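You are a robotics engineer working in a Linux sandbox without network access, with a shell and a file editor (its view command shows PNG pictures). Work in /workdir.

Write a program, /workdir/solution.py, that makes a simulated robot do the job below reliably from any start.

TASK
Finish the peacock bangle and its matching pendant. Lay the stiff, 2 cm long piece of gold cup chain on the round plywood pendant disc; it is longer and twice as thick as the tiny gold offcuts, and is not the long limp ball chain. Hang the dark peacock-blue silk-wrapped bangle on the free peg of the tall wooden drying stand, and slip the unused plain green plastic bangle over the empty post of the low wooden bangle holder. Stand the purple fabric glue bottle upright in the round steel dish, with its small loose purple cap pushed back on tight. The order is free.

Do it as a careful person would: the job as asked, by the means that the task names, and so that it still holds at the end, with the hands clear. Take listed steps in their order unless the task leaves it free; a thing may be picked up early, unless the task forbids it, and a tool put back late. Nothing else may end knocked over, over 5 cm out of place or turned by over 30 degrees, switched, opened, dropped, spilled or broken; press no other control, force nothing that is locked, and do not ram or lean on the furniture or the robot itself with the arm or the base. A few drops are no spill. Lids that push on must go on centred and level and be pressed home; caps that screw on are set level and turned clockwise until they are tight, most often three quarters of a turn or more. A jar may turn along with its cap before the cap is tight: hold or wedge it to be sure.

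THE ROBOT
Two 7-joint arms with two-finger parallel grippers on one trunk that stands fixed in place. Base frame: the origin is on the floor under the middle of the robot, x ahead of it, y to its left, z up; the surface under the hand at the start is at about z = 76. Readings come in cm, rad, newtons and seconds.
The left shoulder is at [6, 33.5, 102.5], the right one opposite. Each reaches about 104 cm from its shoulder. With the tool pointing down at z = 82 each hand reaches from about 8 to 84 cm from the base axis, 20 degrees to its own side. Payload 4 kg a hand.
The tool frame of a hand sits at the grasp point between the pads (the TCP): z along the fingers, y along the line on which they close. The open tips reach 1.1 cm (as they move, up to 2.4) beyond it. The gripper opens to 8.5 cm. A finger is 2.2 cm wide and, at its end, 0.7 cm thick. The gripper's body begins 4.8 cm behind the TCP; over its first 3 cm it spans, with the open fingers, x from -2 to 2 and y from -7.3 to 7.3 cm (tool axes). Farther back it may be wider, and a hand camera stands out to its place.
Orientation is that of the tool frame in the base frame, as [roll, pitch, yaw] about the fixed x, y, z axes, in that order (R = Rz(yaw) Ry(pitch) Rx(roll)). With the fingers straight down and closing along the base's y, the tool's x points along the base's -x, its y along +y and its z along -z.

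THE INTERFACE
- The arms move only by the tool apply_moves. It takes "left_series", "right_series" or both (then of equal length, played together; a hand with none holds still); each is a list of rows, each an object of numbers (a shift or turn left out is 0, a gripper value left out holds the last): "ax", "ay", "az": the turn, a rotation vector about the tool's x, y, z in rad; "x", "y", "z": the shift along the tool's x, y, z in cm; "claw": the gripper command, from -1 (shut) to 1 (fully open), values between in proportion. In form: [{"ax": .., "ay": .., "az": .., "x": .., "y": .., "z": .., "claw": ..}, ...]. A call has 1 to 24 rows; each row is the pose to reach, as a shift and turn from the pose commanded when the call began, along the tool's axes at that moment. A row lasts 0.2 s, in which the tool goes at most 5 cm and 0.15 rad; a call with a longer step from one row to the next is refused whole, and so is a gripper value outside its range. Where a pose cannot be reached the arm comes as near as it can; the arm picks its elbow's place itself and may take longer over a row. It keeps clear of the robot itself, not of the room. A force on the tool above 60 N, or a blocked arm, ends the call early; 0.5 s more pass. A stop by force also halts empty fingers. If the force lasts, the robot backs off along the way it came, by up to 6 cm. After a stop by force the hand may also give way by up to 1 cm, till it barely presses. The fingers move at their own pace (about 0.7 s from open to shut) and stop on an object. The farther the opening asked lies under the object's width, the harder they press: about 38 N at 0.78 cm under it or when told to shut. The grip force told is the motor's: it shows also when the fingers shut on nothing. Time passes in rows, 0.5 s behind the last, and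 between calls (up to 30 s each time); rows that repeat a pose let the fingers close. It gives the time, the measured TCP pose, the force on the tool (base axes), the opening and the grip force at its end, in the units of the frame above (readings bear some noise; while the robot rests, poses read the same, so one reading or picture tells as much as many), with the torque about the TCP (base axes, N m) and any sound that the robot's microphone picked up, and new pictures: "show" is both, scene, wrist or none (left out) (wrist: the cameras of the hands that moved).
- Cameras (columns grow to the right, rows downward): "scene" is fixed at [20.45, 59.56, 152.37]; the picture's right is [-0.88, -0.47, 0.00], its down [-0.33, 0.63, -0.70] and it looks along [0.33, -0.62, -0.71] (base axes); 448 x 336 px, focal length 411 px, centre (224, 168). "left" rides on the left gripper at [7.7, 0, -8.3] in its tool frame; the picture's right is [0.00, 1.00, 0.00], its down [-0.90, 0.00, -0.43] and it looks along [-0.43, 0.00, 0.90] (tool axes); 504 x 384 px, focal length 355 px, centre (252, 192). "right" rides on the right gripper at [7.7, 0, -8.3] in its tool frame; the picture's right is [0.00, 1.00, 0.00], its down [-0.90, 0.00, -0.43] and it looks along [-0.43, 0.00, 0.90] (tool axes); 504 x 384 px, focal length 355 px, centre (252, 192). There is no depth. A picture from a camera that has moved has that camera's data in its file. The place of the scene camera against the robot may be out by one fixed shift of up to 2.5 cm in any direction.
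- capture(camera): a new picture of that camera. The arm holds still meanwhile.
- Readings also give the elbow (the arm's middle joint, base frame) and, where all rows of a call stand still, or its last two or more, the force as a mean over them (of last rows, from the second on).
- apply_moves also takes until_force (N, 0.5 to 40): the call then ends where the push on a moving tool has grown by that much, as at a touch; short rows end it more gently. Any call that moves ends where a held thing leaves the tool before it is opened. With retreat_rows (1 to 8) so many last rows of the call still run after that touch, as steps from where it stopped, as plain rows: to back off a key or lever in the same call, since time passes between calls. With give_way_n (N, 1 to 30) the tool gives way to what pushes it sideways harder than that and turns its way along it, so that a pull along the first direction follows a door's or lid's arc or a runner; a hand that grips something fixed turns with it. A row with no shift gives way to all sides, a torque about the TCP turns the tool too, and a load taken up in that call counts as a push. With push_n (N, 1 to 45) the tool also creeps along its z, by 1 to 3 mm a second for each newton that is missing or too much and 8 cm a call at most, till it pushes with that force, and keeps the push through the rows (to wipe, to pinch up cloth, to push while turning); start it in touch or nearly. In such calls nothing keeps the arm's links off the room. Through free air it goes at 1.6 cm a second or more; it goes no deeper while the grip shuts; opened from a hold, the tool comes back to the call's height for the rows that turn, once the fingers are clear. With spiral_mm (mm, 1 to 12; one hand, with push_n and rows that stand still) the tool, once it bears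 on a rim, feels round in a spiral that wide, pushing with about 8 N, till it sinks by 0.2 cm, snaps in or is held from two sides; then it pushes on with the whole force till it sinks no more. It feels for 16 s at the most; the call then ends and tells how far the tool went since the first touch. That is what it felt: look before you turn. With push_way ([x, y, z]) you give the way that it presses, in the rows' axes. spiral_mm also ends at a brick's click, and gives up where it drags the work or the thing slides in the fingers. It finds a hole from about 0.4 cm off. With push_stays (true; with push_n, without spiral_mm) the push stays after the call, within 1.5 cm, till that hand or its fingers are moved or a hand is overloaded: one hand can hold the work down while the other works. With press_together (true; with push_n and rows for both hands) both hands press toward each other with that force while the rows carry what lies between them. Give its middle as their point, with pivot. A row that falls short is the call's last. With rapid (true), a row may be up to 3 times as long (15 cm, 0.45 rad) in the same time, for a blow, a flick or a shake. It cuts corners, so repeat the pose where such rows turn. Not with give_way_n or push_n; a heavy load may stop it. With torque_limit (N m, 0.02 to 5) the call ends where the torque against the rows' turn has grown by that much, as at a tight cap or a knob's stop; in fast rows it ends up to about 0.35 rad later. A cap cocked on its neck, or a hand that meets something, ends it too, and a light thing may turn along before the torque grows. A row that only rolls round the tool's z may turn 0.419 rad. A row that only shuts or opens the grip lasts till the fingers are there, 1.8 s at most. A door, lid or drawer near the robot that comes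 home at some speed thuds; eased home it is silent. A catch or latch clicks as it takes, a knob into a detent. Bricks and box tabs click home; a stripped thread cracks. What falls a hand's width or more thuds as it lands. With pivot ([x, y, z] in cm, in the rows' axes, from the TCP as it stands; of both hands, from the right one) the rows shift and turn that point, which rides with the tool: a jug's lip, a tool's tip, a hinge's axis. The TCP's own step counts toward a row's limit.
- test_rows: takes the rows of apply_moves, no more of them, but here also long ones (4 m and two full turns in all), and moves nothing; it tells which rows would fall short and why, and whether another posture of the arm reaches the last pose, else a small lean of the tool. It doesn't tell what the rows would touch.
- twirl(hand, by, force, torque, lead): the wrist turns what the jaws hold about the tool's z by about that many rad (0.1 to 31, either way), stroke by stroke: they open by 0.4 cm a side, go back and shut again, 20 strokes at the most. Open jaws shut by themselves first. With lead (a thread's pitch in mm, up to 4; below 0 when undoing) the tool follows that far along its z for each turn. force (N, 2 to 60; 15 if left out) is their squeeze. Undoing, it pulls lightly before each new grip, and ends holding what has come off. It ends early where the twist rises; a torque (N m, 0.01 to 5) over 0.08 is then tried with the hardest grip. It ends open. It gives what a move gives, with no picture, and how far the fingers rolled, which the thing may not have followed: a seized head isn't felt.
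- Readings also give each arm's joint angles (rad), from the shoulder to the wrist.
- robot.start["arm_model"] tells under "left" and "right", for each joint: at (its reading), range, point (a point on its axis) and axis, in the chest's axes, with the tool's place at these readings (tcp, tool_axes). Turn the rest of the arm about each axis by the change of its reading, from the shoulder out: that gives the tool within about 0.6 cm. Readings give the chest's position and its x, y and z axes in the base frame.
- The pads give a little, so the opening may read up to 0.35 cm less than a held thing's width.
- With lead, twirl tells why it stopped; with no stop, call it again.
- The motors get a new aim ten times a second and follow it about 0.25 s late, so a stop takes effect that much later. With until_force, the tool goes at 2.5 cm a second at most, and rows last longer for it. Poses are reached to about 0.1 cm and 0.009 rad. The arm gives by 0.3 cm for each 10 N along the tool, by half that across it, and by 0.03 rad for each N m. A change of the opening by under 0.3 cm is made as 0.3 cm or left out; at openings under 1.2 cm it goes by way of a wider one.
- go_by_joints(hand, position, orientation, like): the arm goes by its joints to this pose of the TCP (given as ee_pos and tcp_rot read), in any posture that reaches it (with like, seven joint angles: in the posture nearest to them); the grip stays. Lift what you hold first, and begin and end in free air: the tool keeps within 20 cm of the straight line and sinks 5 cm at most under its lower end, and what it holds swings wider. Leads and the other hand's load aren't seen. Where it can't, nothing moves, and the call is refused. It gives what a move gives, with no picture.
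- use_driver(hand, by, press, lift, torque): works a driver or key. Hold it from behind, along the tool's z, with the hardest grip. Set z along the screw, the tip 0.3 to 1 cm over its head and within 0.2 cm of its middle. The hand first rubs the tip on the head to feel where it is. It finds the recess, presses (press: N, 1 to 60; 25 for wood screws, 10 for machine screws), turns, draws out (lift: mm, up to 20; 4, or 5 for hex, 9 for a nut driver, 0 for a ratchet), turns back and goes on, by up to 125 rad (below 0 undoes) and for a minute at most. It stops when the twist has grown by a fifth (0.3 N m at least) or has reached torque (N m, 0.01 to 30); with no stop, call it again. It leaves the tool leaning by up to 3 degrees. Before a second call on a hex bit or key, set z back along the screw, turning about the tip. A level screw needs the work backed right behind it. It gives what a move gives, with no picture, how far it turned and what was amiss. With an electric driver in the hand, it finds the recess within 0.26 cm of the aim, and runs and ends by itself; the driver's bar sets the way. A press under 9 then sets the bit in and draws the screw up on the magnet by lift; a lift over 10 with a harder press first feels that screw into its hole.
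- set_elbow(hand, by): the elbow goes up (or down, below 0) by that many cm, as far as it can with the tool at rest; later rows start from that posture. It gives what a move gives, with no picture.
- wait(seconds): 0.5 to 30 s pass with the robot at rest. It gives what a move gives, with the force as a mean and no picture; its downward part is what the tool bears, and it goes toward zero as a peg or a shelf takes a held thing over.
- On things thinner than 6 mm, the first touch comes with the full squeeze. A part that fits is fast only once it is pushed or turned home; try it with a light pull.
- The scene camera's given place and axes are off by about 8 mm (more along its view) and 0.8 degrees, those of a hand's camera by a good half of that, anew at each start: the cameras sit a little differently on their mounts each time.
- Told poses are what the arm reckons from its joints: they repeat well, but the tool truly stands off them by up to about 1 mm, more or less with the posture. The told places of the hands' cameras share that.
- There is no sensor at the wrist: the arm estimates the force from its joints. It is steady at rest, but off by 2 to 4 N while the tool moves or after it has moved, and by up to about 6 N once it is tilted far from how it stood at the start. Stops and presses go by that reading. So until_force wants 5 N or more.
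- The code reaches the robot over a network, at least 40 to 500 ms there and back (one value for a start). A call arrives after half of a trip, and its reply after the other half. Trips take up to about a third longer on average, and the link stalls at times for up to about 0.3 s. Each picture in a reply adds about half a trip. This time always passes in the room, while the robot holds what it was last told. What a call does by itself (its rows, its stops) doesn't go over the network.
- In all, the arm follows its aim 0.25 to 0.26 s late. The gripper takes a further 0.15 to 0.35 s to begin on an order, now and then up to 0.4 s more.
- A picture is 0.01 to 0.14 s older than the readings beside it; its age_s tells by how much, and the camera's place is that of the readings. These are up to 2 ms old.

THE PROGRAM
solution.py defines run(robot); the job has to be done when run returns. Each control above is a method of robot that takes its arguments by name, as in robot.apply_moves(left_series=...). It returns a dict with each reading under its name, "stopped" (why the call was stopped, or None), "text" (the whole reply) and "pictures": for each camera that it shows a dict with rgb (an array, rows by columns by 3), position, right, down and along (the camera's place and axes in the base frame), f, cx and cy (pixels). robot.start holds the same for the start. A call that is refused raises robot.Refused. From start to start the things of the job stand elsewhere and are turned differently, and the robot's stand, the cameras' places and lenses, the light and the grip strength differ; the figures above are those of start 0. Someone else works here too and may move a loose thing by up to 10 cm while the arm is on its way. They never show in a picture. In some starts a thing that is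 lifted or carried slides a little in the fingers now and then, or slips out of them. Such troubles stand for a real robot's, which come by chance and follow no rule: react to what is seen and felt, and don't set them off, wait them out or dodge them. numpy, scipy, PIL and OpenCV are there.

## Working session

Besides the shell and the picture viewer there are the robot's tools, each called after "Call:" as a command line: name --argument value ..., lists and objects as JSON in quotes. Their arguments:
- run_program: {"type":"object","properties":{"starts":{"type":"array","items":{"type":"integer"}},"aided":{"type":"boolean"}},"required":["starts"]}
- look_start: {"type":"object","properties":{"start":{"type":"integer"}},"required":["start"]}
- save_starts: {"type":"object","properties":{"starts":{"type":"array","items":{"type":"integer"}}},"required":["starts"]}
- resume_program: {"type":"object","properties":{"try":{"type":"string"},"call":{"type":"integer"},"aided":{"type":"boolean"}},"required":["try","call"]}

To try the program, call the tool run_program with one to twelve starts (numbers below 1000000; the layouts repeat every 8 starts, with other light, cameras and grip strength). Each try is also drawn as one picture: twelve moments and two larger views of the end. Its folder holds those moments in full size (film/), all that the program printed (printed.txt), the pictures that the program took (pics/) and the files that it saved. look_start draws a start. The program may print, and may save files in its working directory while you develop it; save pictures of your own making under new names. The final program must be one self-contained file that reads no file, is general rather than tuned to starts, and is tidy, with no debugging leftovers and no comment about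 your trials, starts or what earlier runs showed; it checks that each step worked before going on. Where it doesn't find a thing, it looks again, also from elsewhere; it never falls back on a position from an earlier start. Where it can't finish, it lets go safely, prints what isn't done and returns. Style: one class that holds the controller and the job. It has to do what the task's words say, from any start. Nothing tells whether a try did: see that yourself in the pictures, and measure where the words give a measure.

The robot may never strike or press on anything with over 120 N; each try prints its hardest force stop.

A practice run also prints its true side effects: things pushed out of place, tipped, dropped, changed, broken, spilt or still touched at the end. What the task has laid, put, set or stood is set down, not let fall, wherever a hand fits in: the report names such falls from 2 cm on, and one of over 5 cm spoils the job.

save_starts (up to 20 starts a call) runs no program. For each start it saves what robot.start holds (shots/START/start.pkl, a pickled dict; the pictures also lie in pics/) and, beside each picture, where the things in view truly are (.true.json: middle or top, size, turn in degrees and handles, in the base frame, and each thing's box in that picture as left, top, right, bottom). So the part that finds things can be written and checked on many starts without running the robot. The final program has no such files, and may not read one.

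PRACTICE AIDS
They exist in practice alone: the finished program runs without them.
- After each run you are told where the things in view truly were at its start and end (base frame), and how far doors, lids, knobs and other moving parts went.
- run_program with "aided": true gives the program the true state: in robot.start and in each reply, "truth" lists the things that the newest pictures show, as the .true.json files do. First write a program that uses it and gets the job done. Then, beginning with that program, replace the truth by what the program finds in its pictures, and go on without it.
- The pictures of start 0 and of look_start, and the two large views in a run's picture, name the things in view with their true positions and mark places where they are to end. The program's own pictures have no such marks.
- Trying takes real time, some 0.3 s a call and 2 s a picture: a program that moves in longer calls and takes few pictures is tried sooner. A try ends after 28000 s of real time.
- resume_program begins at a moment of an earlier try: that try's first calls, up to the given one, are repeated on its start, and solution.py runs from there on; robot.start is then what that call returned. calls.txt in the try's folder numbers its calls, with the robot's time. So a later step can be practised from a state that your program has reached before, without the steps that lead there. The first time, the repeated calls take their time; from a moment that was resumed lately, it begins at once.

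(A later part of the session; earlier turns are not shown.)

View /workdir/view/e0.png

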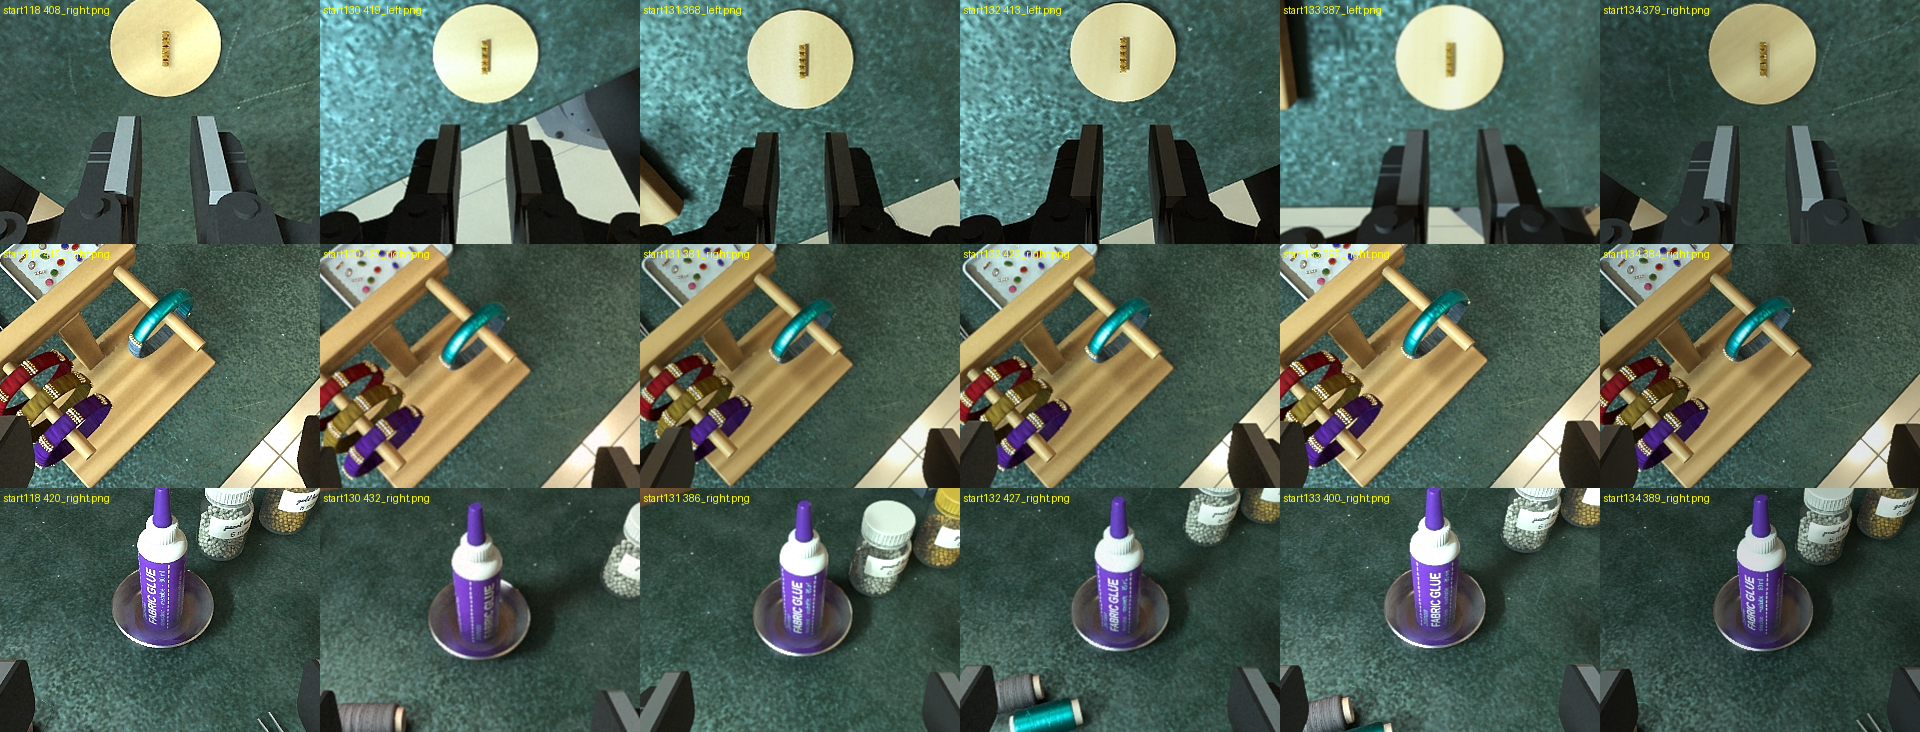

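View /workdir/view/e1.png

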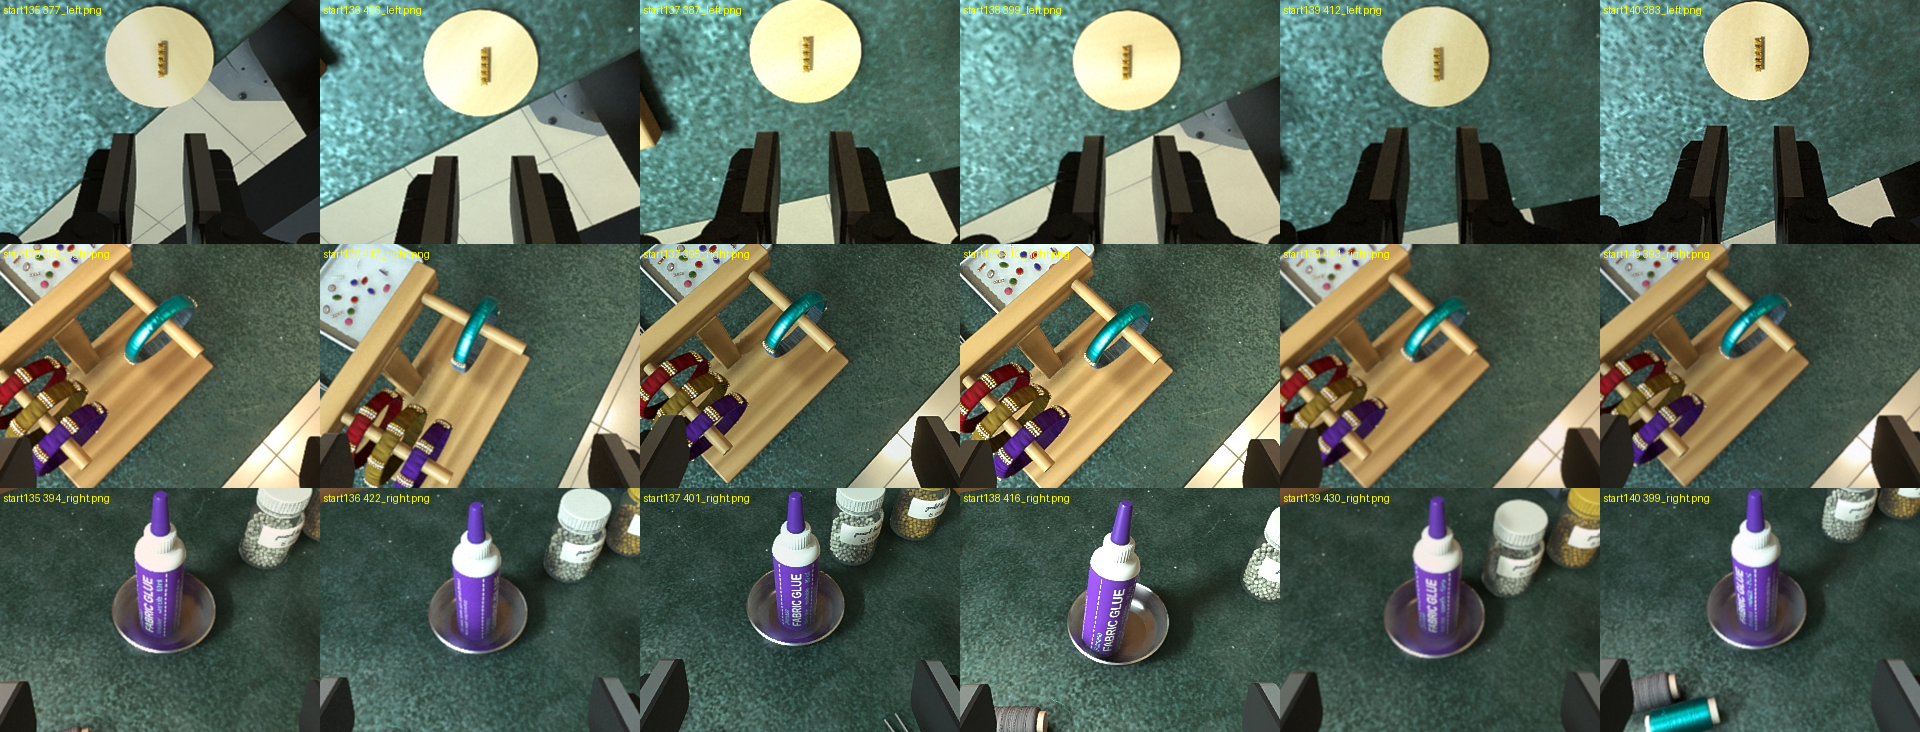

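```bash
cd /workdir; cat tools/ends.py; ls runs/084_start138 runs/084_start138/film; ls runs/084_start138/pics | tail -30; cat runs/084_start138/printed.txt
```

```text
"""ends.py RUN : the last three hand pictures (chain, peacock, bottle) of each try -> view/e*.png"""
import sys, glob, os
from PIL import Image, ImageDraw
run=sys.argv[1]
dirs=sorted(glob.glob(f'/workdir/runs/{run}_start*'), key=lambda d:int(d.split('start')[-1]))
W,H=320,244
for k in range(0,len(dirs),6):
    part=dirs[k:k+6]
    im=Image.new('RGB',(6*W*2//2,H*3))
    for i,d in enumerate(part):
        pics=sorted(p for p in glob.glob(d+'/pics/*.png'))[-3:]
        for j,p in enumerate(pics):
            a=Image.open(p).convert('RGB')
            if j==0: a=a.crop((102,110,402,339))
            else: a=a.crop((92,70,412,314))
            a=a.resize((W,H),Image.LANCZOS)
            ImageDraw.Draw(a).text((4,4),d.split('_')[-1]+' '+os.path.basename(p),fill=(255,255,0))
            im.paste(a,(i*W,j*H))
    im.save(f'/workdir/view/e{k//6}.png')
runs/084_start138:
calls.txt
film
film.png
pics
printed.txt
solution.py

runs/084_start138/film:
00_0s.png
01_30s.png
02_54s.png
03_91s.png
04_126s.png
05_159s.png
06_204s.png
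07_258s.png
08_320s.png
09_417s.png
10_519s.png
11_620s.png
334_left.json
334_left.png
337_left.json
337_left.png
353_left.json
353_left.png
354_right.json
354_right.png
359_left.json
359_left.png
360_right.json
360_right.png
364_left.json
364_left.png
365_right.json
365_right.png
377_left.json
377_left.png
380_left.json
380_left.png
390_left.json
390_left.png
394_left.json
394_left.png
399_left.json
399_left.png
410_right.json
410_right.png
416_right.json
416_right.png
glue bottle: the glue bottle has slid in the fingers
green bangle: a thread had to be laid aside first
The job is done.
```

```bash
cd /workdir; for r in 082_start118 082_start129 083_start88 084_start118 084_start140; do stat -c '%y %n' runs/$r/solution.py runs/$r/film.png; done; stat -c '%y %n' solution.py /tmp/solution_084.py; wc -l solution.py; grep -n "def " solution.py; ls; ls parts src 2>/dev/null
```

```text
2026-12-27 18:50:59.486967978 +0000 runs/082_start118/solution.py
1970-01-01 00:00:00.000000000 +0000 runs/082_start118/film.png
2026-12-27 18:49:39.131503990 +0000 runs/082_start129/solution.py
1970-01-01 00:00:00.000000000 +0000 runs/082_start129/film.png
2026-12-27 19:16:44.111456845 +0000 runs/083_start88/solution.py
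1970-01-01 00:00:00.000000000 +0000 runs/083_start88/film.png
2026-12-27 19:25:41.261605690 +0000 runs/084_start118/solution.py
1970-01-01 00:00:00.000000000 +0000 runs/084_start118/film.png
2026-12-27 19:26:17.055781367 +0000 runs/084_start140/solution.py
1970-01-01 00:00:00.000000000 +0000 runs/084_start140/film.png
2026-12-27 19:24:28.515731250 +0000 solution.py
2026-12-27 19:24:28.577710122 +0000 /tmp/solution_084.py
1729 solution.py
65:def handling(squeeze=0, nods=(0,), convincing=0, **more):
103:def frame(axes=np.eye(3), place=(0, 0, 0)):
109:def turn(vector):
113:def turn_vector(axes):
117:def swing(source, target):
124:def wrapped(angle):
128:def corner_angle(side, other_side, opposite):
133:def carried(pose, points):
137:def shifted(pose, by):
141:def apart(first, second):
147:def between(start, end, stride=3.5):
157:def along(stations, stride=3.5):
162:def drawn_back(tool, by):
166:def leaning(heading, tilt, flipped=False):
175:def from_segment(points, start, end):
182:def ramp(values, low, high):
186:def paint(canvas, pixels, value):
194:def block(x, y, z):
198:def revolved(sections, angles=np.arange(20) * np.pi / 10):
203:def hollow(sections, count=20):
208:def rod(radius, start, end):
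215:def skin(parts, spacing=0.4):
227:def thing(title, parts, rests, level, round_when_upright=True, solid=None, aloof=1, vague=()):
246:def from_thing(points, name, pose):
315:def tip_reach(opening):
320:def hand_boxes(opening):
341:def hand_parts(opening, margin):
353:def white_balance(pictures):
362:def colour_cues(rgb, gains):
403:    def __init__(self, robot):
426:    def call(self, control, **arguments):
433:    def tool(self, hand):
437:    def opening(self, hand):
440:    def is_laden(self, hand):
443:    def load(self, tool):
447:    def feels_held(self):
451:    def squash(self):
456:    def known(self):
462:    def known_parts(self, but=None):
466:    def measure_arm(self, model):
475:    def arm_parts(self, hand, margin):
488:    def as_view(self, hand, picture):
497:    def capture(self, hand):
500:    def camera(self, view):
503:    def projector(self, view):
507:    def cover(self, view, parts):
516:    def cue(self, view, colour):
521:    def telling(self, view, name):
527:    def hidden(self, view, parts=()):
533:    def calibrate(self, views):
547:        def apply(errors):
552:        def on_table(view, rays):
573:        def residuals(errors):
581:    def from_above(self, view, image, height, cell):
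589:    def fused(self, views, layers, height, cell):
595:    def map_clutter(self, views):
612:    def purple_ground(self, view):
621:    def patch(self, view, name, pose, margin):
667:    def outline(patch, pose):
677:    def inside(labels, layers):
681:    def fit(self, name, pose, views, spread, axes=np.eye(3)):
700:        def moved(steps):
706:        def misfit(steps, weights):
733:    def plainest_fit(self, name, pose, views, spreads, axes=np.eye(3)):
738:    def guesses(self, name, views):
778:    def search(self, name, views):
802:    def unlikeliness(self, name, pose):
809:    def times_misled(self, name, pose):
815:    def pale_streaks(self, view, circles, ground):
829:    def thread_end(self, view):
841:    def confirm(self, name, views, spreads=(RESTING,), least=0):
849:    def adopt(self, name, pose):
857:    def posture(self, hand, tool):
882:    def obstacles(self, but=None, arm=None):
892:    def crowding(self, hand, tool, boxes, points, extra=0.0, laden=False):
914:    def cheapest(self, hand, options, trouble):
926:    def grasps(self, name, angle, flipped):
950:    def grip_of(self, name, tool):
958:    def goal(self, name):
970:    def free_spots(self, name, upright=False):
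983:    def settled(self, name):
989:    def at_goal(self, name):
999:    def best_placing(self, name, hand, grip, goal, points, like=None):
1016:        def trouble(tool):
1024:    def plan(self, name, goal):
1031:            def trouble(tool):
1050:    def pinch(self, hand, out, radius, pull):
1065:    def doubt(self, hand, tool):
1070:    def vantage(self, hand, target, distance, wishes):
1082:        def trouble(tool):
1091:    def series(self, hand, poses):
1103:    def follow(self, hand, stations, stride=3.5, **options):
1121:    def move(self, hand, stations, **options):
1131:    def feel(self, hand, tool, force=5, stride=0.3):
1136:    def set_opening(self, hand, opening):
1139:    def within_reach(self, hand, tool, most=71.5):
1144:    def crossing(self, hand, goal, level):
1162:    def lowered(self, hand, across, bends, boxes, points):
1178:    def risk(self, hand, route, goal, boxes, points):
1194:    def routes(self, hand, goal):
1201:        def rated(route, more=0.0):
1216:    def back_out(self, hand):
1224:        def trouble(tool):
1236:    def can_follow(self, hand, poses):
1240:    def travel(self, hand, goal):
1263:    def carry_bottle(self, hand, route):
1272:    def check_for_slide(self):
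1274:        def match():
1284:    def go_by_joints(self, hand, tool):
1290:    def is_wound(self, hand):
1295:    def raise_elbow(self, hand):
1301:    def park(self, hand):
1316:    def face(self, hand, target, distance, wishes):
1328:    def look_round(self, target, distance, count):
1339:    def loose_things(self):
1344:    def survey(self):
1366:    def lose(self, name):
1373:    def find(self, name):
1386:    def review(self, name, views, visible=0.6):
1395:    def measure_grip(self, views):
1413:    def pick(self, name, plan, spot):
1447:    def lift(self):
1461:    def pluck_thread(self, view):
1485:    def look_at(self, name, hand, least=0):
1497:    def watch(self, run_up):
1507:    def eyes(self, name):
1512:    def line_up(self, name):
1547:    def bring_in(self, name, tool, goal):
1559:    def press_cap(self):
1573:    def release(self):
1583:    def put(self, name):
1606:    def check_cap(self, views):
1612:    def set_aside(self):
1624:    def set_down(self):
1632:    def recover(self):
1644:    def is_done(self, name):
1647:    def stands(self, name):
1650:    def bottle_hinders(self):
1659:    def take(self, name, wanted=None):
1673:    def advance(self, name):
1690:    def inspect(self, name):
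1696:    def attempt(self, title, step, *arguments):
1707:    def work(self):
1728:def run(robot):
__pycache__
build.sh
exp
pics
runs
shots
solution.py
src
start0
tools
view
src:
1_head.py
2_core.py
3_vision.py
4_plan.py
5_move.py
6_job.py
dev.py
resume.py
```

View /workdir/runs/084_start138/pics/416_right.png

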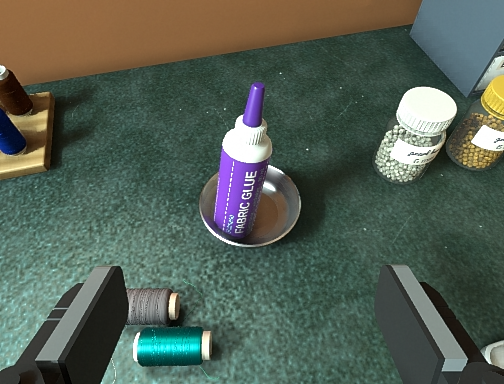

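```bash
cd /workdir; cut -c1-170 runs/084_start138/calls.txt | sed -n 1,175p; ls runs/084_start138/pics/*.png | xargs -n1 basename | tr '\n' ' '
```

```text
1 0.2 s test_rows
2 5.0 s apply_moves
3 9.2 s apply_moves
4 11.3 s set_elbow
5 11.7 s test_rows
6 16.6 s apply_moves
7 21.0 s apply_moves
8 21.8 s apply_moves
9 22.0 s test_rows
10 25.2 s apply_moves
11 25.3 s capture
12 25.5 s test_rows
13 29.7 s apply_moves
14 30.8 s apply_moves
15 30.9 s capture
16 31.1 s test_rows
17 33.7 s apply_moves
18 34.9 s apply_moves
19 35.0 s capture
20 35.2 s test_rows
21 37.8 s apply_moves
22 39.0 s apply_moves
23 39.1 s capture
24 39.3 s test_rows
25 41.9 s apply_moves
26 42.0 s capture
27 42.2 s test_rows
28 45.0 s apply_moves
29 45.0 s capture
30 45.2 s test_rows
31 47.4 s apply_moves
32 48.8 s apply_moves
33 48.9 s capture
34 49.1 s test_rows
35 53.5 s apply_moves
36 53.6 s capture
37 53.8 s test_rows
38 57.6 s apply_moves
39 64.2 s go_by_joints
40 65.0 s apply_moves
41 65.1 s test_rows
42 68.3 s apply_moves
43 68.4 s capture
44 68.6 s test_rows
45 72.8 s apply_moves
46 74.0 s apply_moves
47 74.1 s capture
48 74.3 s test_rows
49 76.9 s apply_moves
50 78.1 s apply_moves
51 78.1 s capture
52 78.3 s test_rows
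53 80.9 s apply_moves
54 82.1 s apply_moves
55 82.2 s capture
56 82.5 s test_rows
57 85.0 s apply_moves
58 85.1 s capture
59 85.3 s test_rows
60 88.1 s apply_moves
61 88.2 s capture
62 88.4 s test_rows
63 90.6 s apply_moves
64 92.0 s apply_moves
65 92.0 s capture
66 92.3 s test_rows
67 96.7 s apply_moves
68 96.8 s capture
69 97.0 s test_rows
70 100.7 s apply_moves
71 112.0 s apply_moves
72 112.2 s test_rows
73 117.0 s apply_moves
74 118.2 s apply_moves
75 120.8 s apply_moves
76 120.9 s capture
77 122.4 s apply_moves
78 125.5 s apply_moves
79 125.6 s capture
80 126.9 s apply_moves
81 128.6 s apply_moves
82 130.2 s apply_moves
83 134.5 s test_rows
84 134.6 s capture
85 136.2 s apply_moves
86 136.3 s capture
87 138.0 s apply_moves
88 138.1 s capture
89 139.7 s apply_moves
90 139.8 s capture
91 141.5 s apply_moves
92 141.6 s capture
93 143.2 s apply_moves
94 143.3 s capture
95 145.0 s apply_moves
96 145.1 s capture
97 146.7 s apply_moves
98 146.8 s capture
99 148.5 s apply_moves
100 148.6 s capture
101 150.3 s apply_moves
102 150.3 s capture
103 151.8 s apply_moves
104 151.9 s capture
105 155.3 s apply_moves
106 156.8 s apply_moves
107 158.8 s apply_moves
108 160.2 s apply_moves
109 160.5 s test_rows
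110 165.3 s apply_moves
111 167.4 s apply_moves
112 167.5 s capture
113 167.9 s test_rows
114 172.7 s apply_moves
115 174.9 s apply_moves
116 175.0 s capture
117 175.4 s test_rows
118 179.0 s apply_moves
119 179.1 s capture
120 181.3 s test_rows
121 185.9 s apply_moves
122 187.3 s apply_moves
123 187.5 s test_rows
124 192.7 s apply_moves
125 195.5 s apply_moves
126 195.6 s capture
127 197.0 s apply_moves
128 200.2 s apply_moves
129 200.3 s capture
130 201.6 s apply_moves
131 202.7 s apply_moves
132 204.3 s apply_moves
133 205.9 s test_rows
134 208.9 s apply_moves
135 210.3 s set_elbow
136 212.1 s apply_moves
137 212.1 s capture
138 213.8 s apply_moves
139 214.6 s apply_moves
140 214.9 s test_rows
141 219.7 s apply_moves
142 221.1 s apply_moves
143 222.7 s apply_moves
144 222.8 s capture
145 222.9 s capture
146 224.3 s apply_moves
147 224.4 s capture
148 224.5 s capture
149 225.8 s apply_moves
150 228.2 s apply_moves
151 230.4 s apply_moves
152 230.5 s capture
153 230.7 s capture
154 232.0 s apply_moves
155 233.2 s apply_moves
156 234.4 s apply_moves
157 235.6 s apply_moves
158 236.8 s apply_moves
159 238.0 s apply_moves
160 239.2 s apply_moves
161 240.4 s apply_moves
162 241.5 s apply_moves
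163 243.5 s apply_moves
164 245.1 s wait
165 245.2 s capture
166 245.3 s capture
167 246.9 s test_rows
168 251.7 s apply_moves
169 253.5 s apply_moves
170 253.7 s test_rows
171 258.5 s apply_moves
172 260.7 s apply_moves
173 270.7 s go_by_joints
174 271.9 s apply_moves
175 272.1 s test_rows
000_left.png 000_right.png 000_scene.png 014_left.png 019_left.png 024_left.png 028_left.png 032_left.png 035_left.png 040_left.png 044_left.png 052_right.png 057_right.png 062_right.png 066_right.png 070_right.png 073_right.png 078_right.png 082_right.png 092_left.png 096_left.png 102_left.png 104_left.png 106_left.png 108_left.png 110_left.png 113_left.png 115_left.png 117_left.png 119_left.png 122_left.png 124_left.png 134_left.png 138_left.png 142_left.png 150_right.png 153_right.png 162_right.png 170_left.png 171_right.png 173_left.png 174_right.png 178_left.png 179_right.png 193_left.png 194_right.png 209_right.png 212_right.png 218_right.png 220_right.png 222_right.png 224_right.png 226_right.png 229_right.png 235_left.png 236_right.png 237_right.png 244_right.png 246_right.png 248_right.png 250_right.png 252_right.png 254_right.png 256_right.png 258_right.png 265_left.png 266_right.png 270_left.png 271_right.png 276_left.png 277_right.png 287_right.png 304_right.png 307_right.png 312_right.png 316_right.png 321_right.png 325_right.png 334_left.png 337_left.png 353_left.png 354_right.png 359_left.png 360_right.png 364_left.png 365_right.png 377_left.png 380_left.png 390_left.png 394_left.png 399_left.png 410_right.png 416_right.png 
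```

```bash
cd /workdir; sed -n 1,102p solution.py; sed -n 225,312p solution.py
```

```text
"""Finish the peacock bangle and its pendant with a two-armed robot.

The hand cameras survey the table and are calibrated on its grain. Each thing is a set of convex
parts whose outline is fitted to colour cues in several pictures. Grips and placings are chosen
by the room that they leave to hand and arm, and loads travel just above the table. The bottle is
capped where it has been stood on the bare table, and goes into the dish after that. A loose thread
across the green bangle is laid beside it, so that it stays on the table. Every pick and every
placing is checked by eye just before and just after it, and a step that did not work is planned
anew from what is seen.

Lengths are in cm. A pose is a 4 x 4 matrix in the base frame.
"""
import contextlib
import itertools
import warnings
from operator import itemgetter
from types import SimpleNamespace as Record

import cv2
import numpy as np
from scipy.ndimage import (binary_dilation, binary_erosion, map_coordinates, maximum_filter1d,
                           median_filter)
from scipy.optimize import least_squares, minimize
from scipy.spatial import ConvexHull
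from scipy.spatial.transform import Rotation

warnings.filterwarnings('ignore', 'Gimbal lock')             # the angles are valid all the same

HANDS = ('left', 'right')
OTHER = {'left': 'right', 'right': 'left'}
SIDE = {'left': 1, 'right': -1}
AHEAD, LEFT, UP = np.eye(3)
RED, GREEN, BLUE = range(3)
DEGREE = np.pi / 180
BEARINGS = np.arange(0, 360, 1.5) * DEGREE

TABLE_HEIGHT = 76.0                                          # refined by the calibration
WORK_AREA = ((20, 116), (-62, 62))

# What goes where, in the order of work.
DESTINATIONS = {'cap': 'bottle', 'bottle': 'dish', 'green': 'holder', 'peacock': 'stand',
                'chain': 'disc'}
BANGLES = ('green', 'peacock')
WATCHED = ('bottle', 'cap', 'peacock')                       # the free hand watches these being put
EXPOSED = ('peacock', 'bottle')                              # later steps could knock these down

STAND_OFF = 9.0                                              # a straight approach or retreat
CARRY_HEIGHT = 3.0                                           # of a load's underside over the table
TOUCH = 40.0                                                 # the planning cost of a collision
LEAST_MATCH, USUAL_MATCH = 0.4, 0.78                         # of an outline that counts as seen

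# Errors that a fit allows for: shifts along x, y, z and turns about them.
FIXED = (0, 0, 0, 0, 0, 0)
RESTING = (0.5, 0.5, 0, 0, 0, 0.15)
LOOSE = (0.8, 0.8, 0.8, 0.25, 0.25, 0.25)
SLID = (0.4, 0.03, 0.4, 0, 0, 0)
SLID_AND_TURNED = (0.4, 0.03, 0.4, 0, 0.15, 0)

# Camera places (x, y, z) and tool headings and tilts of the left hand's survey; the right mirrors.
SURVEY = ((52, 32, 124, 15, 20), (50, 10, 122, -55, 20), (66, 2, 120, -35, 30),
          (84, 6, 118, -15, 40), (88, 26, 120, 5, 38), (74, 22, 120, 35, 32),
          (64, 20, 114, 55, 30), (48, 30, 116, -5, 45))


def handling(squeeze=0, nods=(0,), convincing=0, **more):
    """Describe how a thing is taken and put.

    contact: where the pads meet its axis; sink: how far their lowest corner goes below that.
    floor: how high they stay over its underside.
    angles: between the fingers and its axis, the best first.
    width: where it is gripped; reads: the openings that prove a grip.
    opening, squeeze: the openings asked before and while it is held.
    convincing: the match that tells it from its look-alikes in a close view.
    nods: the tilts at which it may be let go, as it rights itself from them.
    run_up: the straight last stretch of a placing; play: the error that may be taken out unseen.
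    limits: how far it may end beside, short of and past its goal, and how many degrees askew.
    """
    return Record(squeeze=squeeze, nods=nods, convincing=convincing, **more)


HANDLING = {
    'bottle': handling(contact=7.2, sink=1.3, floor=0.5, angles=(57, 50, 64, 72, 82, 95, 110, 125),
                       width=3.8, reads=(3.2, 4.3), opening=6.0,
                       run_up=4.5, play=1.0, limits=(1.6, 0.7, 0.7, 7)),
    'cap': handling(contact=1.7, sink=0.8, floor=0.2, angles=(55, 47, 63, 75, 90, 105, 120),
                    width=1.2, reads=(0.7, 1.8), opening=2.5,
                    run_up=4.1, play=0.15, limits=(0.7, 0.9, 0.9, 15)),
    'green': handling(contact=0, sink=0.6, floor=0.12, angles=(27, 35, 43, 50),
                      width=6.8, reads=(6.0, 7.4), opening=8.3,
                      squeeze=5.0,                           # shut, they might catch the post
                      nods=(0, -6, 6, -12, 12), run_up=10.0, play=1.5, limits=(3.0, 1.0, 1.0, 25)),
    'peacock': handling(contact=0, sink=0.6, floor=0.12, angles=(35, 27, 43, 50),
                        width=6.9, reads=(4.2, 5.9), opening=8.5, squeeze=4.8, nods=(0, -8, 8),
                        run_up=7.0, play=1.0, limits=(1.7, 3.0, 5.0, 60)),
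    'chain': handling(contact=0.2, sink=0, floor=0.4, angles=(0, 8, 16, 24, 32),
                      width=0.37, reads=(0.28, 0.6), opening=1.6, convincing=0.68,
                      run_up=3.5, play=1.5, limits=(1.8, 0.7, 0.7, 20)),
}


# ---------------------------------------------------------------------------------- geometry



def thing(title, parts, rests, level, round_when_upright=True, solid=None, aloof=1, vague=()):
    """Describe a thing.

    parts: (colour cue, corners) of its convex parts; the first cue is its main colour.
    rests: (axes, height of its origin) for each way in which it may lie, the safest first.
    level: the height in its own frame at which its main colour is looked for.
    solid: its parts as an obstacle, if they differ from those that are seen.
    aloof: how much its main colour just beside its outline counts against a match.
    vague: colours that shade or lettering give its main colour; they count neither way.
    """
    corners = np.concatenate([part for _, part in parts])
    low, high = corners.min(axis=0), corners.max(axis=0)
    return Record(title=title, parts=parts, rests=rests, level=level, corners=corners,
                  colours=list(dict.fromkeys(colour for colour, _ in parts)),
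                  middle=(low + high) / 2, extent=high - low, size=np.linalg.norm(high - low),
                  round_when_upright=round_when_upright, aloof=aloof, vague=vague,
                  points=skin(solid or [part for _, part in parts]))


def from_thing(points, name, pose):
    """The distances of points from the cylinder that a thing fills."""
    shape = THINGS[name]
    x, y, z = (carried(np.linalg.inv(pose), points) - shape.middle).T
    beyond = np.array([np.hypot(x, y), abs(z)]) - shape.extent[::2, None] / 2
    return np.hypot(*np.maximum(beyond, 0))


UPRIGHT, LYING, MIRRORED = np.eye(3), turn(LEFT * np.pi / 2), np.diag([1, -1, 1])
PEG_TIP, PEG_RADIUS = np.array([-5.5, -5.5, 16.2]), 0.5      # the free peg runs along +x
POST_FOOT, POST_HEIGHT = np.array([-4.6, 0, 1.4]), 7.7       # the empty post
DISH_FLOOR, DISC_TOP, CAP_SEAT, NOZZLE_TIP = 0.7, 0.3, 12.1, 14.6
CAP = revolved([(0.7, 0), (0.45, 3)])
BANGLE_BORE = 3.1
BANGLE = hollow([(BANGLE_BORE, -0.58), (BANGLE_BORE, 0.58), (3.45, 0.35), (3.45, -0.35)])

THINGS = {
    'bottle': thing(
        'glue bottle',
        [('purple', revolved([(1.9, 0), (1.9, 9.9)])),
         ('white', revolved([(1.9, 9.9), (1.7, 10.4), (1.15, 10.8)])),
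         ('white', revolved([(1.15, 10.8), (1.15, CAP_SEAT)])),
         ('white', revolved([(0.48, CAP_SEAT), (0.13, NOZZLE_TIP)]))],
        [(LYING, 1.9), (UPRIGHT, 0), (turn(LEFT * 65 * DEGREE), 2.4)], 5,
        vague=('black', 'white')),
    'cap': thing(
        'glue cap', [('purple', CAP)],
        [(turn(LEFT * 95 * DEGREE), 0.7), (UPRIGHT, 0)], 1.5, vague=('black',)),
    'green': thing(
        'green bangle', [('green', part) for part in BANGLE], [(UPRIGHT, 0.6), (UPRIGHT, 2)], 0),
    'peacock': thing(
        'peacock bangle', [('peacock', part) for part in BANGLE], [(UPRIGHT, 0.6), (UPRIGHT, 2)], 0,
        vague=('grey',)),
    'stand': thing(
        'drying stand',
        [('wood', block((-6, 6), (-10, 10), (0, 1.4))),
         ('wood', block((3.5, 5.5), (-1.25, 1.25), (1.4, 15))),
         ('wood', block((3.5, 5.5), (-7.5, 7.5), (15, 17.5))),
         ('wood', rod(PEG_RADIUS, PEG_TIP, PEG_TIP + 9 * AHEAD)),
         ('wood', rod(PEG_RADIUS, (-5.5, 5.5, 16.2), (3.5, 5.5, 16.2))),
         ('thing', rod(3.6, (-3.4, 5.5, 13.7), (2.6, 5.5, 13.7)))],
        [(UPRIGHT, 0), (MIRRORED, 0)], 1.4, round_when_upright=False),
    'holder': thing(
        'bangle holder',
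        [('wood', block((-9.5, 9.5), (-5, 5), (0, 1.4))),
         ('wood', rod(0.9, POST_FOOT, POST_FOOT + POST_HEIGHT * UP)),
         ('wood', rod(0.9, (4.6, 0, 7.5), (4.6, 0, 9.1))),
         ('thing', rod(3.4, (4.6, 0, 1.4), (4.6, 0, 7.5)))],
        [(UPRIGHT, 0)], 1.4, round_when_upright=False),
    'dish': thing(
        'steel dish', [('thing', revolved([(3.2, 1), (4.75, 3.1)]))], [(UPRIGHT, 0)], 3.1,
        solid=hollow([(2.6, DISH_FLOOR), (3.4, 0), (4.6, 3.1), (4.75, 3.1)])),
    'disc': thing(
        'pendant disc', [('wood', revolved([(3, 0), (3, DISC_TOP)]))], [(UPRIGHT, 0)], DISC_TOP),
    'chain': thing(
        'cup chain', [('gold', block((-1, 1), (-0.19, 0.19), (0, 0.35)))],
        [(UPRIGHT, 0), (UPRIGHT, DISC_TOP)], 0.2, round_when_upright=False, aloof=3),
}
CAPPED_BOTTLE = THINGS['bottle'].parts[:-1] + [('purple', CAP + CAP_SEAT * UP)]


# -------------------------------------------------------------------------------------- hand

CAMERA_PLACE = np.array([7.7, 0, -8.3])                      # in the tool frame
PAD_HALF_WIDTH, LINK_RADIUS = 1.1, 4.8
FULL_OPENING, PINCH_OPENING = 8.5, 2.0
PINCHES = ((4.65, 3.5), (1.2, -2.4))                         # radius and pull, outside and inside
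```

```bash
cd /workdir; sed -n 1260,1283p solution.py; sed -n 1316,1729p solution.py
```

```text
        if apart(self.tool(hand), goal)[0] > 0.3:
            self.move(hand, [goal])

    def carry_bottle(self, hand, route):
        """Follow a route in short legs, as the bottle would sweep the table if it slid unseen."""
        poses = along([self.tool(hand)] + route, 2)
        for first in range(0, len(poses), 3):
            self.check_for_slide()
            self.raise_elbow(hand)
            self.move(hand, poses[first:first + 3], stride=2.5)
        self.check_for_slide()

    def check_for_slide(self):
        """Make sure that the load still shows where it should; if not, see where it is now."""
        def match():
            return self.fit(name, self.known()[name], [self.capture(self.held.hand)], FIXED).match

        name = self.held.name
        if match() < self.held.match - 0.2:
            self.watch(UP)
            self.measure_grip(self.eyes(name))
            self.held.match = match()
            raise Setback(f'the {THINGS[name].title} has slid in the fingers')

    def face(self, hand, target, distance, wishes):
        """Point a hand's camera at a target, if it can get there. Returns whether it did."""
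        for _ in range(3):
            tool = self.vantage(hand, target, distance, wishes)
            if tool is None:
                break
            with contextlib.suppress(Setback, self.robot.Refused):
                self.travel(hand, tool)
                return True
            self.failed.append((hand, tool))
        return False

    def look_round(self, target, distance, count):
        """Pictures of a point from above, slanting from several sides, by a free hand."""
        hand = OTHER[self.held.hand] if self.held else min(
            HANDS, key=lambda h: np.linalg.norm(self.arms[h].shoulder - target))
        if not self.held:
            self.park(OTHER[hand])
        self.set_opening(hand, FULL_OPENING)
        ahead = np.arctan2(*(target - self.arms[hand].shoulder)[1::-1])
        return [self.capture(hand) for side in (-1.1, 1.1, np.pi)[:count]
                if self.face(hand, target, distance, [leaning(ahead + side, 25 * DEGREE)[:, 2]])]

    def loose_things(self):
        """The things that are neither in the hand nor put in their place."""
        return [name for name in THINGS if not (self.held and name == self.held.name)
                and not (name in DESTINATIONS and self.is_done(name))]

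    def survey(self):
        """Picture the whole table, each time from other places, and find all things on it."""
        first = not self.calibrated
        views = [self.as_view(hand, self.robot.start['pictures'][hand]) for hand in HANDS if first]
        for hand in HANDS:
            self.park(hand)
        for hand in HANDS:
            self.set_opening(hand, FULL_OPENING)
            for x, y, z, heading, tilt in SURVEY + self.random.uniform(-5, 5, 5) * (not first):
                axes = leaning(SIDE[hand] * heading * DEGREE, tilt * DEGREE)
                eye = [x, SIDE[hand] * y, z + self.table - TABLE_HEIGHT]
                self.travel(hand, self.within_reach(hand, frame(axes, eye - axes @ CAMERA_PLACE)))
                views.append(self.capture(hand))
            self.park(hand)
        if first:
            self.calibrate(views)
            self.calibrated = True
        for name in self.loose_things():
            if name not in self.places or not self.confirm(name, views):
                self.search(name, views)
        self.map_clutter(views)

    def lose(self, name):
        """Note that a thing is no longer where it was believed to be."""
        self.last_seen[name] = carried(self.known()[name], THINGS[name].middle)
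        self.places.pop(name, None)
        if self.held and self.held.name == name:
            self.held = None

    def find(self, name):
        """Look for a thing round the place where it was last, and then all over the table."""
        if name not in self.places and name in self.last_seen:
            views = self.look_round(np.append(self.last_seen[name][:2], self.table + 4), 38, 3)
            others = [other for other in self.loose_things() if other in self.places]
            for missing in [name] + [other for other in others if not self.review(other, views)]:
                self.search(missing, views)
        if name not in self.places and not self.held and self.spare_surveys:
            self.spare_surveys -= 1
            self.survey()
        if name not in self.places:
            raise Setback(f'the {THINGS[name].title} is not to be found')

    def review(self, name, views, visible=0.6):
        """Where views show a thing's place well, refine its pose. False if it has gone."""
        fit = self.fit(name, self.places[name], views, RESTING)
        if fit.visible > visible and fit.match < LEAST_MATCH:
            self.lose(name)
        elif fit.visible > visible:
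            self.adopt(name, fit.pose)
        return name in self.places

    def measure_grip(self, views):
        """See how the held thing sits in the fingers."""
        name, tool = self.held.name, self.tool(self.held.hand)
        if not self.feels_held():
            raise Setback('it is not in the fingers')
        if name == 'chain':                                  # the pads hide it
            return
        squash = np.diag([1, self.squash(), 1, 1])
        for _ in range(4):                                   # a long slide is followed in stages
            pose = tool @ self.held.grip @ squash
            fit = self.plainest_fit(name, pose, views, (SLID, SLID_AND_TURNED), tool[:3, :3])
            if fit.match > 0.3:
                self.held.grip = np.linalg.inv(tool) @ fit.pose @ np.linalg.inv(squash)
            if fit.match <= 0.3 or np.linalg.norm(fit.pose[:3, 3] - pose[:3, 3]) < 0.7:
                break

    # ----------------------------------------------------------------------------------- steps

    def pick(self, name, plan, spot):
        """Take a thing, making sure by eye that it is there, first from afar and then close by."""
        hand, rule = plan.hand, HANDLING[name]
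        in_thing = np.linalg.inv(self.places[name]) @ plan.grasp
        self.park(OTHER[hand])
        if self.is_wound(hand):
            self.park(hand)
        self.set_opening(hand, rule.opening)
        self.travel(hand, drawn_back(plan.grasp, STAND_OFF))
        seen_before = self.times_misled(name, self.places[name])
        view = self.look_at(name, hand, least=0 if seen_before else rule.convincing)
        if name == 'green' and len(self.plucked) < 8:
            self.pluck_thread(view)
        grasp = self.places[name] @ in_thing
        self.way_out = hand, [self.tool(hand)]
        self.move(hand, [drawn_back(grasp, 5)])
        if self.feel(hand, grasp, force=10, stride=0.5) > 0.4:
            self.failed.append((hand, plan.grasp))
            raise Setback('the fingers met something')
        self.look_at(name, hand)
        self.move(hand, [self.places[name] @ in_thing])
        if name == 'chain':                                  # it is pinched right on its ground
            self.feel(hand, shifted(self.tool(hand), -UP), stride=0.2)
        self.set_opening(hand, rule.squeeze)
        self.held = Record(name=name, hand=hand, grip=self.grip_of(name, self.tool(hand)),
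                           spot=spot, tries=0, match=USUAL_MATCH)
        del self.places[name]
        if not (self.feels_held() and rule.reads[0] < self.opening(hand) < rule.reads[1]):
            self.failed.append((hand, plan.grasp))
            self.release()
            self.lose(name)
            raise Setback(f'the fingers did not close on the {THINGS[name].title}')
        self.way_out = None

    def lift(self):
        """Raise the held thing a little; the green bangle must not take a thread along."""
        name, hand = self.held.name, self.held.hand
        raised = self.within_reach(hand, shifted(self.tool(hand), CARRY_HEIGHT * UP), 72.9)
        self.move(hand, [raised], stride=1.5)
        if name == 'green' and self.snags < 3:
            view = self.capture(hand)
            self.measure_grip([view])
            wall = [(BANGLE_BORE + 0.08, height) for height in (0.4, 0.2, 0, -0.2, -0.35)]
            if self.pale_streaks(view, wall, GREEN).max() > 0.2:
                self.snags += 1
                self.set_down()
                raise Setback('a thread hangs on it')

    def pluck_thread(self, view):
        """If a thread lies across the green bangle, pinch an end and lay it clear of the wall."""
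        out = self.thread_end(view)
        if out is None:
            return
        radius, pull = PINCHES[len(self.plucked) % 2]
        pinches = {hand: self.pinch(hand, out, radius, pull) for hand in HANDS}
        hand = min(HANDS, key=lambda h: pinches[h].cost + 0.5 * (h != view.hand))
        tool = pinches[hand].tool
        if tool is None:
            return
        self.plucked.append(out)
        self.park(OTHER[hand])
        self.set_opening(hand, PINCH_OPENING)
        self.travel(hand, shifted(tool, 4 * UP))
        self.way_out = hand, [shifted(tool, 6 * UP + 0.57 * pull * out)]
        self.move(hand, [shifted(tool, 1.5 * UP)])
        self.feel(hand, shifted(tool, -0.4 * UP), stride=0.2)
        self.set_opening(hand, 0)
        self.follow(hand, [shifted(tool, up * UP + share * pull * out) for up, share
                           in ((2, 0.15), (2, 1), (0.3, 1), (0.3, 0.57))], stride=0.7)
        self.set_opening(hand, PINCH_OPENING)
        raise Setback('a thread had to be laid aside first')

    def look_at(self, name, hand, least=0):
        """Make sure with a hand's camera that a thing is still where it was. Returns the view."""
        before, view = self.places[name], self.capture(hand)
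        if not self.confirm(name, [view], least=least):
            self.false_leads.append((name, before))
            self.lose(name)
            raise Setback(f'the {THINGS[name].title} is not where it was')
        middles = [carried(pose, THINGS[name].middle) for pose in (before, self.places[name])]
        if np.linalg.norm(middles[1] - middles[0]) > 1:
            raise Setback(f'the {THINGS[name].title} has moved')
        return view

    def watch(self, run_up):
        """Bring the free hand to where it sees the load and its run-up from the side."""
        name, hand = self.held.name, OTHER[self.held.hand]
        target = carried(self.known()[name], THINGS[name].middle) - 0.4 * run_up
        across = np.cross(self.tool(self.held.hand)[:3, 2] + 0.01 * AHEAD, UP)
        across *= 0.87 / np.linalg.norm(across)
        self.set_opening(hand, FULL_OPENING)
        self.face(hand, target, max(22, 1.1 * THINGS[DESTINATIONS[name]].size),
                  [across - 0.5 * UP, -across - 0.5 * UP])

    def eyes(self, name):
        """Pictures of the held thing; where it takes care, the free hand watches too."""
        hands = HANDS if name in WATCHED else [self.held.hand]
        return [self.capture(hand) for hand in hands]

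    def line_up(self, name):
        """Bring the held thing to the start of its run-up. Returns the tool's pose at the goal."""
        hand, destination = self.held.hand, DESTINATIONS[name]
        in_sight, clear_views = False, []
        for _ in range(8):
            self.find(destination)
            goal = self.goal(name)
            tool = self.best_placing(name, hand, self.held.grip, goal, self.obstacles(),
                                     self.tool(hand) if in_sight else None).tool
            if tool is None or not self.stands(destination):
                self.set_aside()
                raise Setback('it cannot be put in its place like this')
            start = shifted(tool, goal.stations[0])
            distance, angle = apart(self.tool(hand), start)
            if in_sight and distance < 3 and angle < 0.4:
                self.move(hand, [start])
                if distance < HANDLING[name].play and angle < 0.15:
                    return tool
            else:
                self.park(OTHER[hand])
                if name == 'cap':                            # over the bottle the fingers hide it
                    self.travel(hand, shifted(start, STAND_OFF * start[:3, 2] * [-1, -1, 0]))
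                    clear_views = [self.capture(hand)]
                    self.move(hand, [start])
                else:
                    self.travel(hand, start)
                if name in WATCHED:
                    self.watch(goal.stations[0])
            views = self.eyes(name)
            self.measure_grip(views)
            in_sight = self.confirm(destination, views + clear_views)
            if not in_sight:
                self.lose(destination)
        raise Setback('it could not be lined up')

    def bring_in(self, name, tool, goal):
        """Move the held thing along its run-up until it rests."""
        hand = self.held.hand
        near = shifted(tool, goal.stations[-1])
        start = self.tool(hand)
        self.way_out = hand, [start]
        if self.feel(hand, near, force=8, stride=0.5) > 0.4:
            raise Setback('it met something on its way in')
        self.way_out = hand, [near, start]
        beyond = BANGLE_BORE * (self.squash() - 1) if name in BANGLES else 1    # these aren't felt
        self.feel(hand, shifted(tool, -beyond * UP), stride=0.2)

    def press_cap(self):
        """Push the cap down the nozzle bit by bit, keeping it in line, until it has snapped on."""
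        hand, way = self.held.hand, self.goal('cap').way
        start, pushed, drift = self.tool(hand)[:3, 3], np.zeros(3), np.zeros(3)
        for _ in range(14):
            step = 0.2 * way - drift + (drift @ way) * way
            self.follow(hand, [shifted(self.tool(hand), step)])
            pushed, drift = pushed + step, self.tool(hand)[:3, 3] - start
            if -way @ self.state[hand + '_ft_force'] > (15 if self.capped else 25):
                break
        self.follow(hand, [shifted(self.tool(hand), drift - pushed)])       # the wrist unbends
        if not self.capped:
            raise Setback('it did not snap on')

    def release(self):
        """Let go and draw the hand back."""
        name, hand = self.held.name, self.held.hand
        self.places[name] = self.known()[name]
        self.held = None
        self.set_opening(hand, HANDLING[name].opening)
        self.way_out = hand, [self.within_reach(hand, drawn_back(self.tool(hand), STAND_OFF), 72.9)]
        self.move(*self.way_out, stride=2)
        self.way_out = None

    def put(self, name):
        """Put the held thing in its place, let go and see where it has ended."""
        hand, destination = self.held.hand, DESTINATIONS[name]
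        self.bring_in(name, self.line_up(name), self.goal(name))
        views = self.eyes(name)
        if not self.review(destination, views, 0.15):
            raise Setback(f'the {THINGS[destination].title} has gone')
        if name != 'cap':                                    # too little of the cap shows now
            self.measure_grip(views)
        if not self.at_goal(name):
            raise Setback('it is not over its place')
        if name == 'cap':
            self.press_cap()
        self.release()
        self.call('wait', seconds=1)
        views = [self.capture(h) for h in (HANDS if name in WATCHED else [hand])]
        self.places[name] = self.settled(name)
        spreads = (RESTING, LOOSE) if name == 'bottle' else (RESTING,)    # only it can stay aslant
        if name == 'cap':
            self.check_cap(views)
        elif not self.confirm(name, views, spreads):
            self.lose(name)

    def check_cap(self, views):
        """Make sure that the cap sits on the nozzle; from then on it goes with the bottle."""
        self.places.setdefault('cap', frame(UPRIGHT, self.goal('cap').place))
        self.capped = self.review('cap', views, 0.3)
        self.places.pop('cap', None)

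    def set_aside(self):
        """Set the held thing down on a free spot of the table."""
        name, hand = self.held.name, self.held.hand
        for spot in filter(None, [self.held.spot] + self.free_spots(name)):
            tool = self.best_placing(name, hand, self.held.grip, spot, self.obstacles()).tool
            if tool is not None:
                self.park(OTHER[hand])
                self.travel(hand, shifted(tool, spot.stations[0]))
                self.set_down()
                return
        raise Setback('there is no place to set it down')

    def set_down(self):
        """Lower the held thing until it rests, and let go."""
        name, hand = self.held.name, self.held.hand
        underside = self.load(self.tool(hand))[:, 2].min()
        self.feel(hand, shifted(self.tool(hand), (self.table - underside - 0.6) * UP))
        self.release()
        self.lose(name)

    def recover(self):
        """Back off after a setback, and find out whether the load is still in the fingers."""
        self.call('wait', seconds=1)
        if self.held and self.held.name == 'cap' and self.capped:
            self.release()
            self.lose('cap')
        if self.held and not self.feels_held():
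            self.lose(self.held.name)
        if self.way_out:
            (hand, stations), self.way_out = self.way_out, None
            self.follow(hand, stations, stride=1.5)

    def is_done(self, name):
        return self.capped if name == 'cap' else name in self.places and self.at_goal(name)

    def stands(self, name):
        return self.places[name][2, 2] > 0.99

    def bottle_hinders(self):
        """Whether the bottle has to be stood on the bare table before it can be capped.

        Out there a cap that slips from the fingers is easily picked up again.
        """
        way = self.free_spots('bottle', upright=True)[0].place - self.places['bottle'][:3, 3]
        return not self.stands('bottle') or (
            np.linalg.norm(way) > 4 and self.plan('cap', self.goal('cap')) is None)

    def take(self, name, wanted=None):
        """Lift a thing for its place or a wanted spot, or else to lay it where that is possible."""
        for spot in [wanted] + self.free_spots(name):
            plan = self.plan(name, spot or self.goal(name))
            if plan:
                self.pick(name, plan, spot)
                self.lift()
                return
        points = carried(self.places[name], THINGS[name].points)
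        self.clutter = np.concatenate([self.clutter, points])
        self.false_leads.append((name, self.places[name]))
        self.lose(name)
        raise Setback(f'no hand can get at the {THINGS[name].title}')

    def advance(self, name):
        """Make the next move on the way of a thing from wherever it is to its place."""
        if not self.held:
            self.find(DESTINATIONS[name])
            self.find(name)
            if self.is_done(name) or DESTINATIONS[name] not in self.places:
                return
            if name == 'cap' and self.bottle_hinders():
                self.take('bottle', *self.free_spots('bottle', upright=True))
            else:
                self.take(name)
        self.held.tries += 1
        if self.held.spot or self.held.tries > 3:            # it is then taken with a fresh grip
            self.set_aside()
        else:
            self.put(name)

    def inspect(self, name):
        """Look again at a thing that was put earlier."""
        views = self.look_round(carried(self.places[name], THINGS[name].middle), 30, 1)
        if self.review(name, views) and name == 'bottle' and self.capped:
            self.check_cap(views)

    def attempt(self, title, step, *arguments):
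        """Run a step, and back off if it meets with a setback. Returns whether it went through."""
        try:
            step(*arguments)
            return True
        except Exception as trouble:                         # whatever it is, the job goes on
            print(f'{title}: {trouble}')
        if step != self.recover:
            self.attempt('backing off', self.recover)
        return False

    def work(self):
        any(self.attempt('survey', self.survey) for _ in range(3))
        for _ in range(3):
            self.false_leads, self.spare_surveys = [], 2
            for name in DESTINATIONS:
                for _ in range(9):
                    if not self.is_done(name):
                        self.attempt(THINGS[name].title, self.advance, name)
                for step in (self.set_aside, self.set_aside, self.set_down):
                    if self.held:
                        self.attempt('letting go', step)
            for name in filter(self.is_done, EXPOSED):
                self.attempt('inspection', self.inspect, name)
            if all(map(self.is_done, DESTINATIONS)):
                break
        for hand in HANDS:
            any(self.attempt('parking', self.park, hand) for _ in range(2))
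        undone = [THINGS[name].title for name in DESTINATIONS if not self.is_done(name)]
        print('Not done: ' + ', '.join(undone) if undone else 'The job is done.')


def run(robot):
    BangleJob(robot).work()
```

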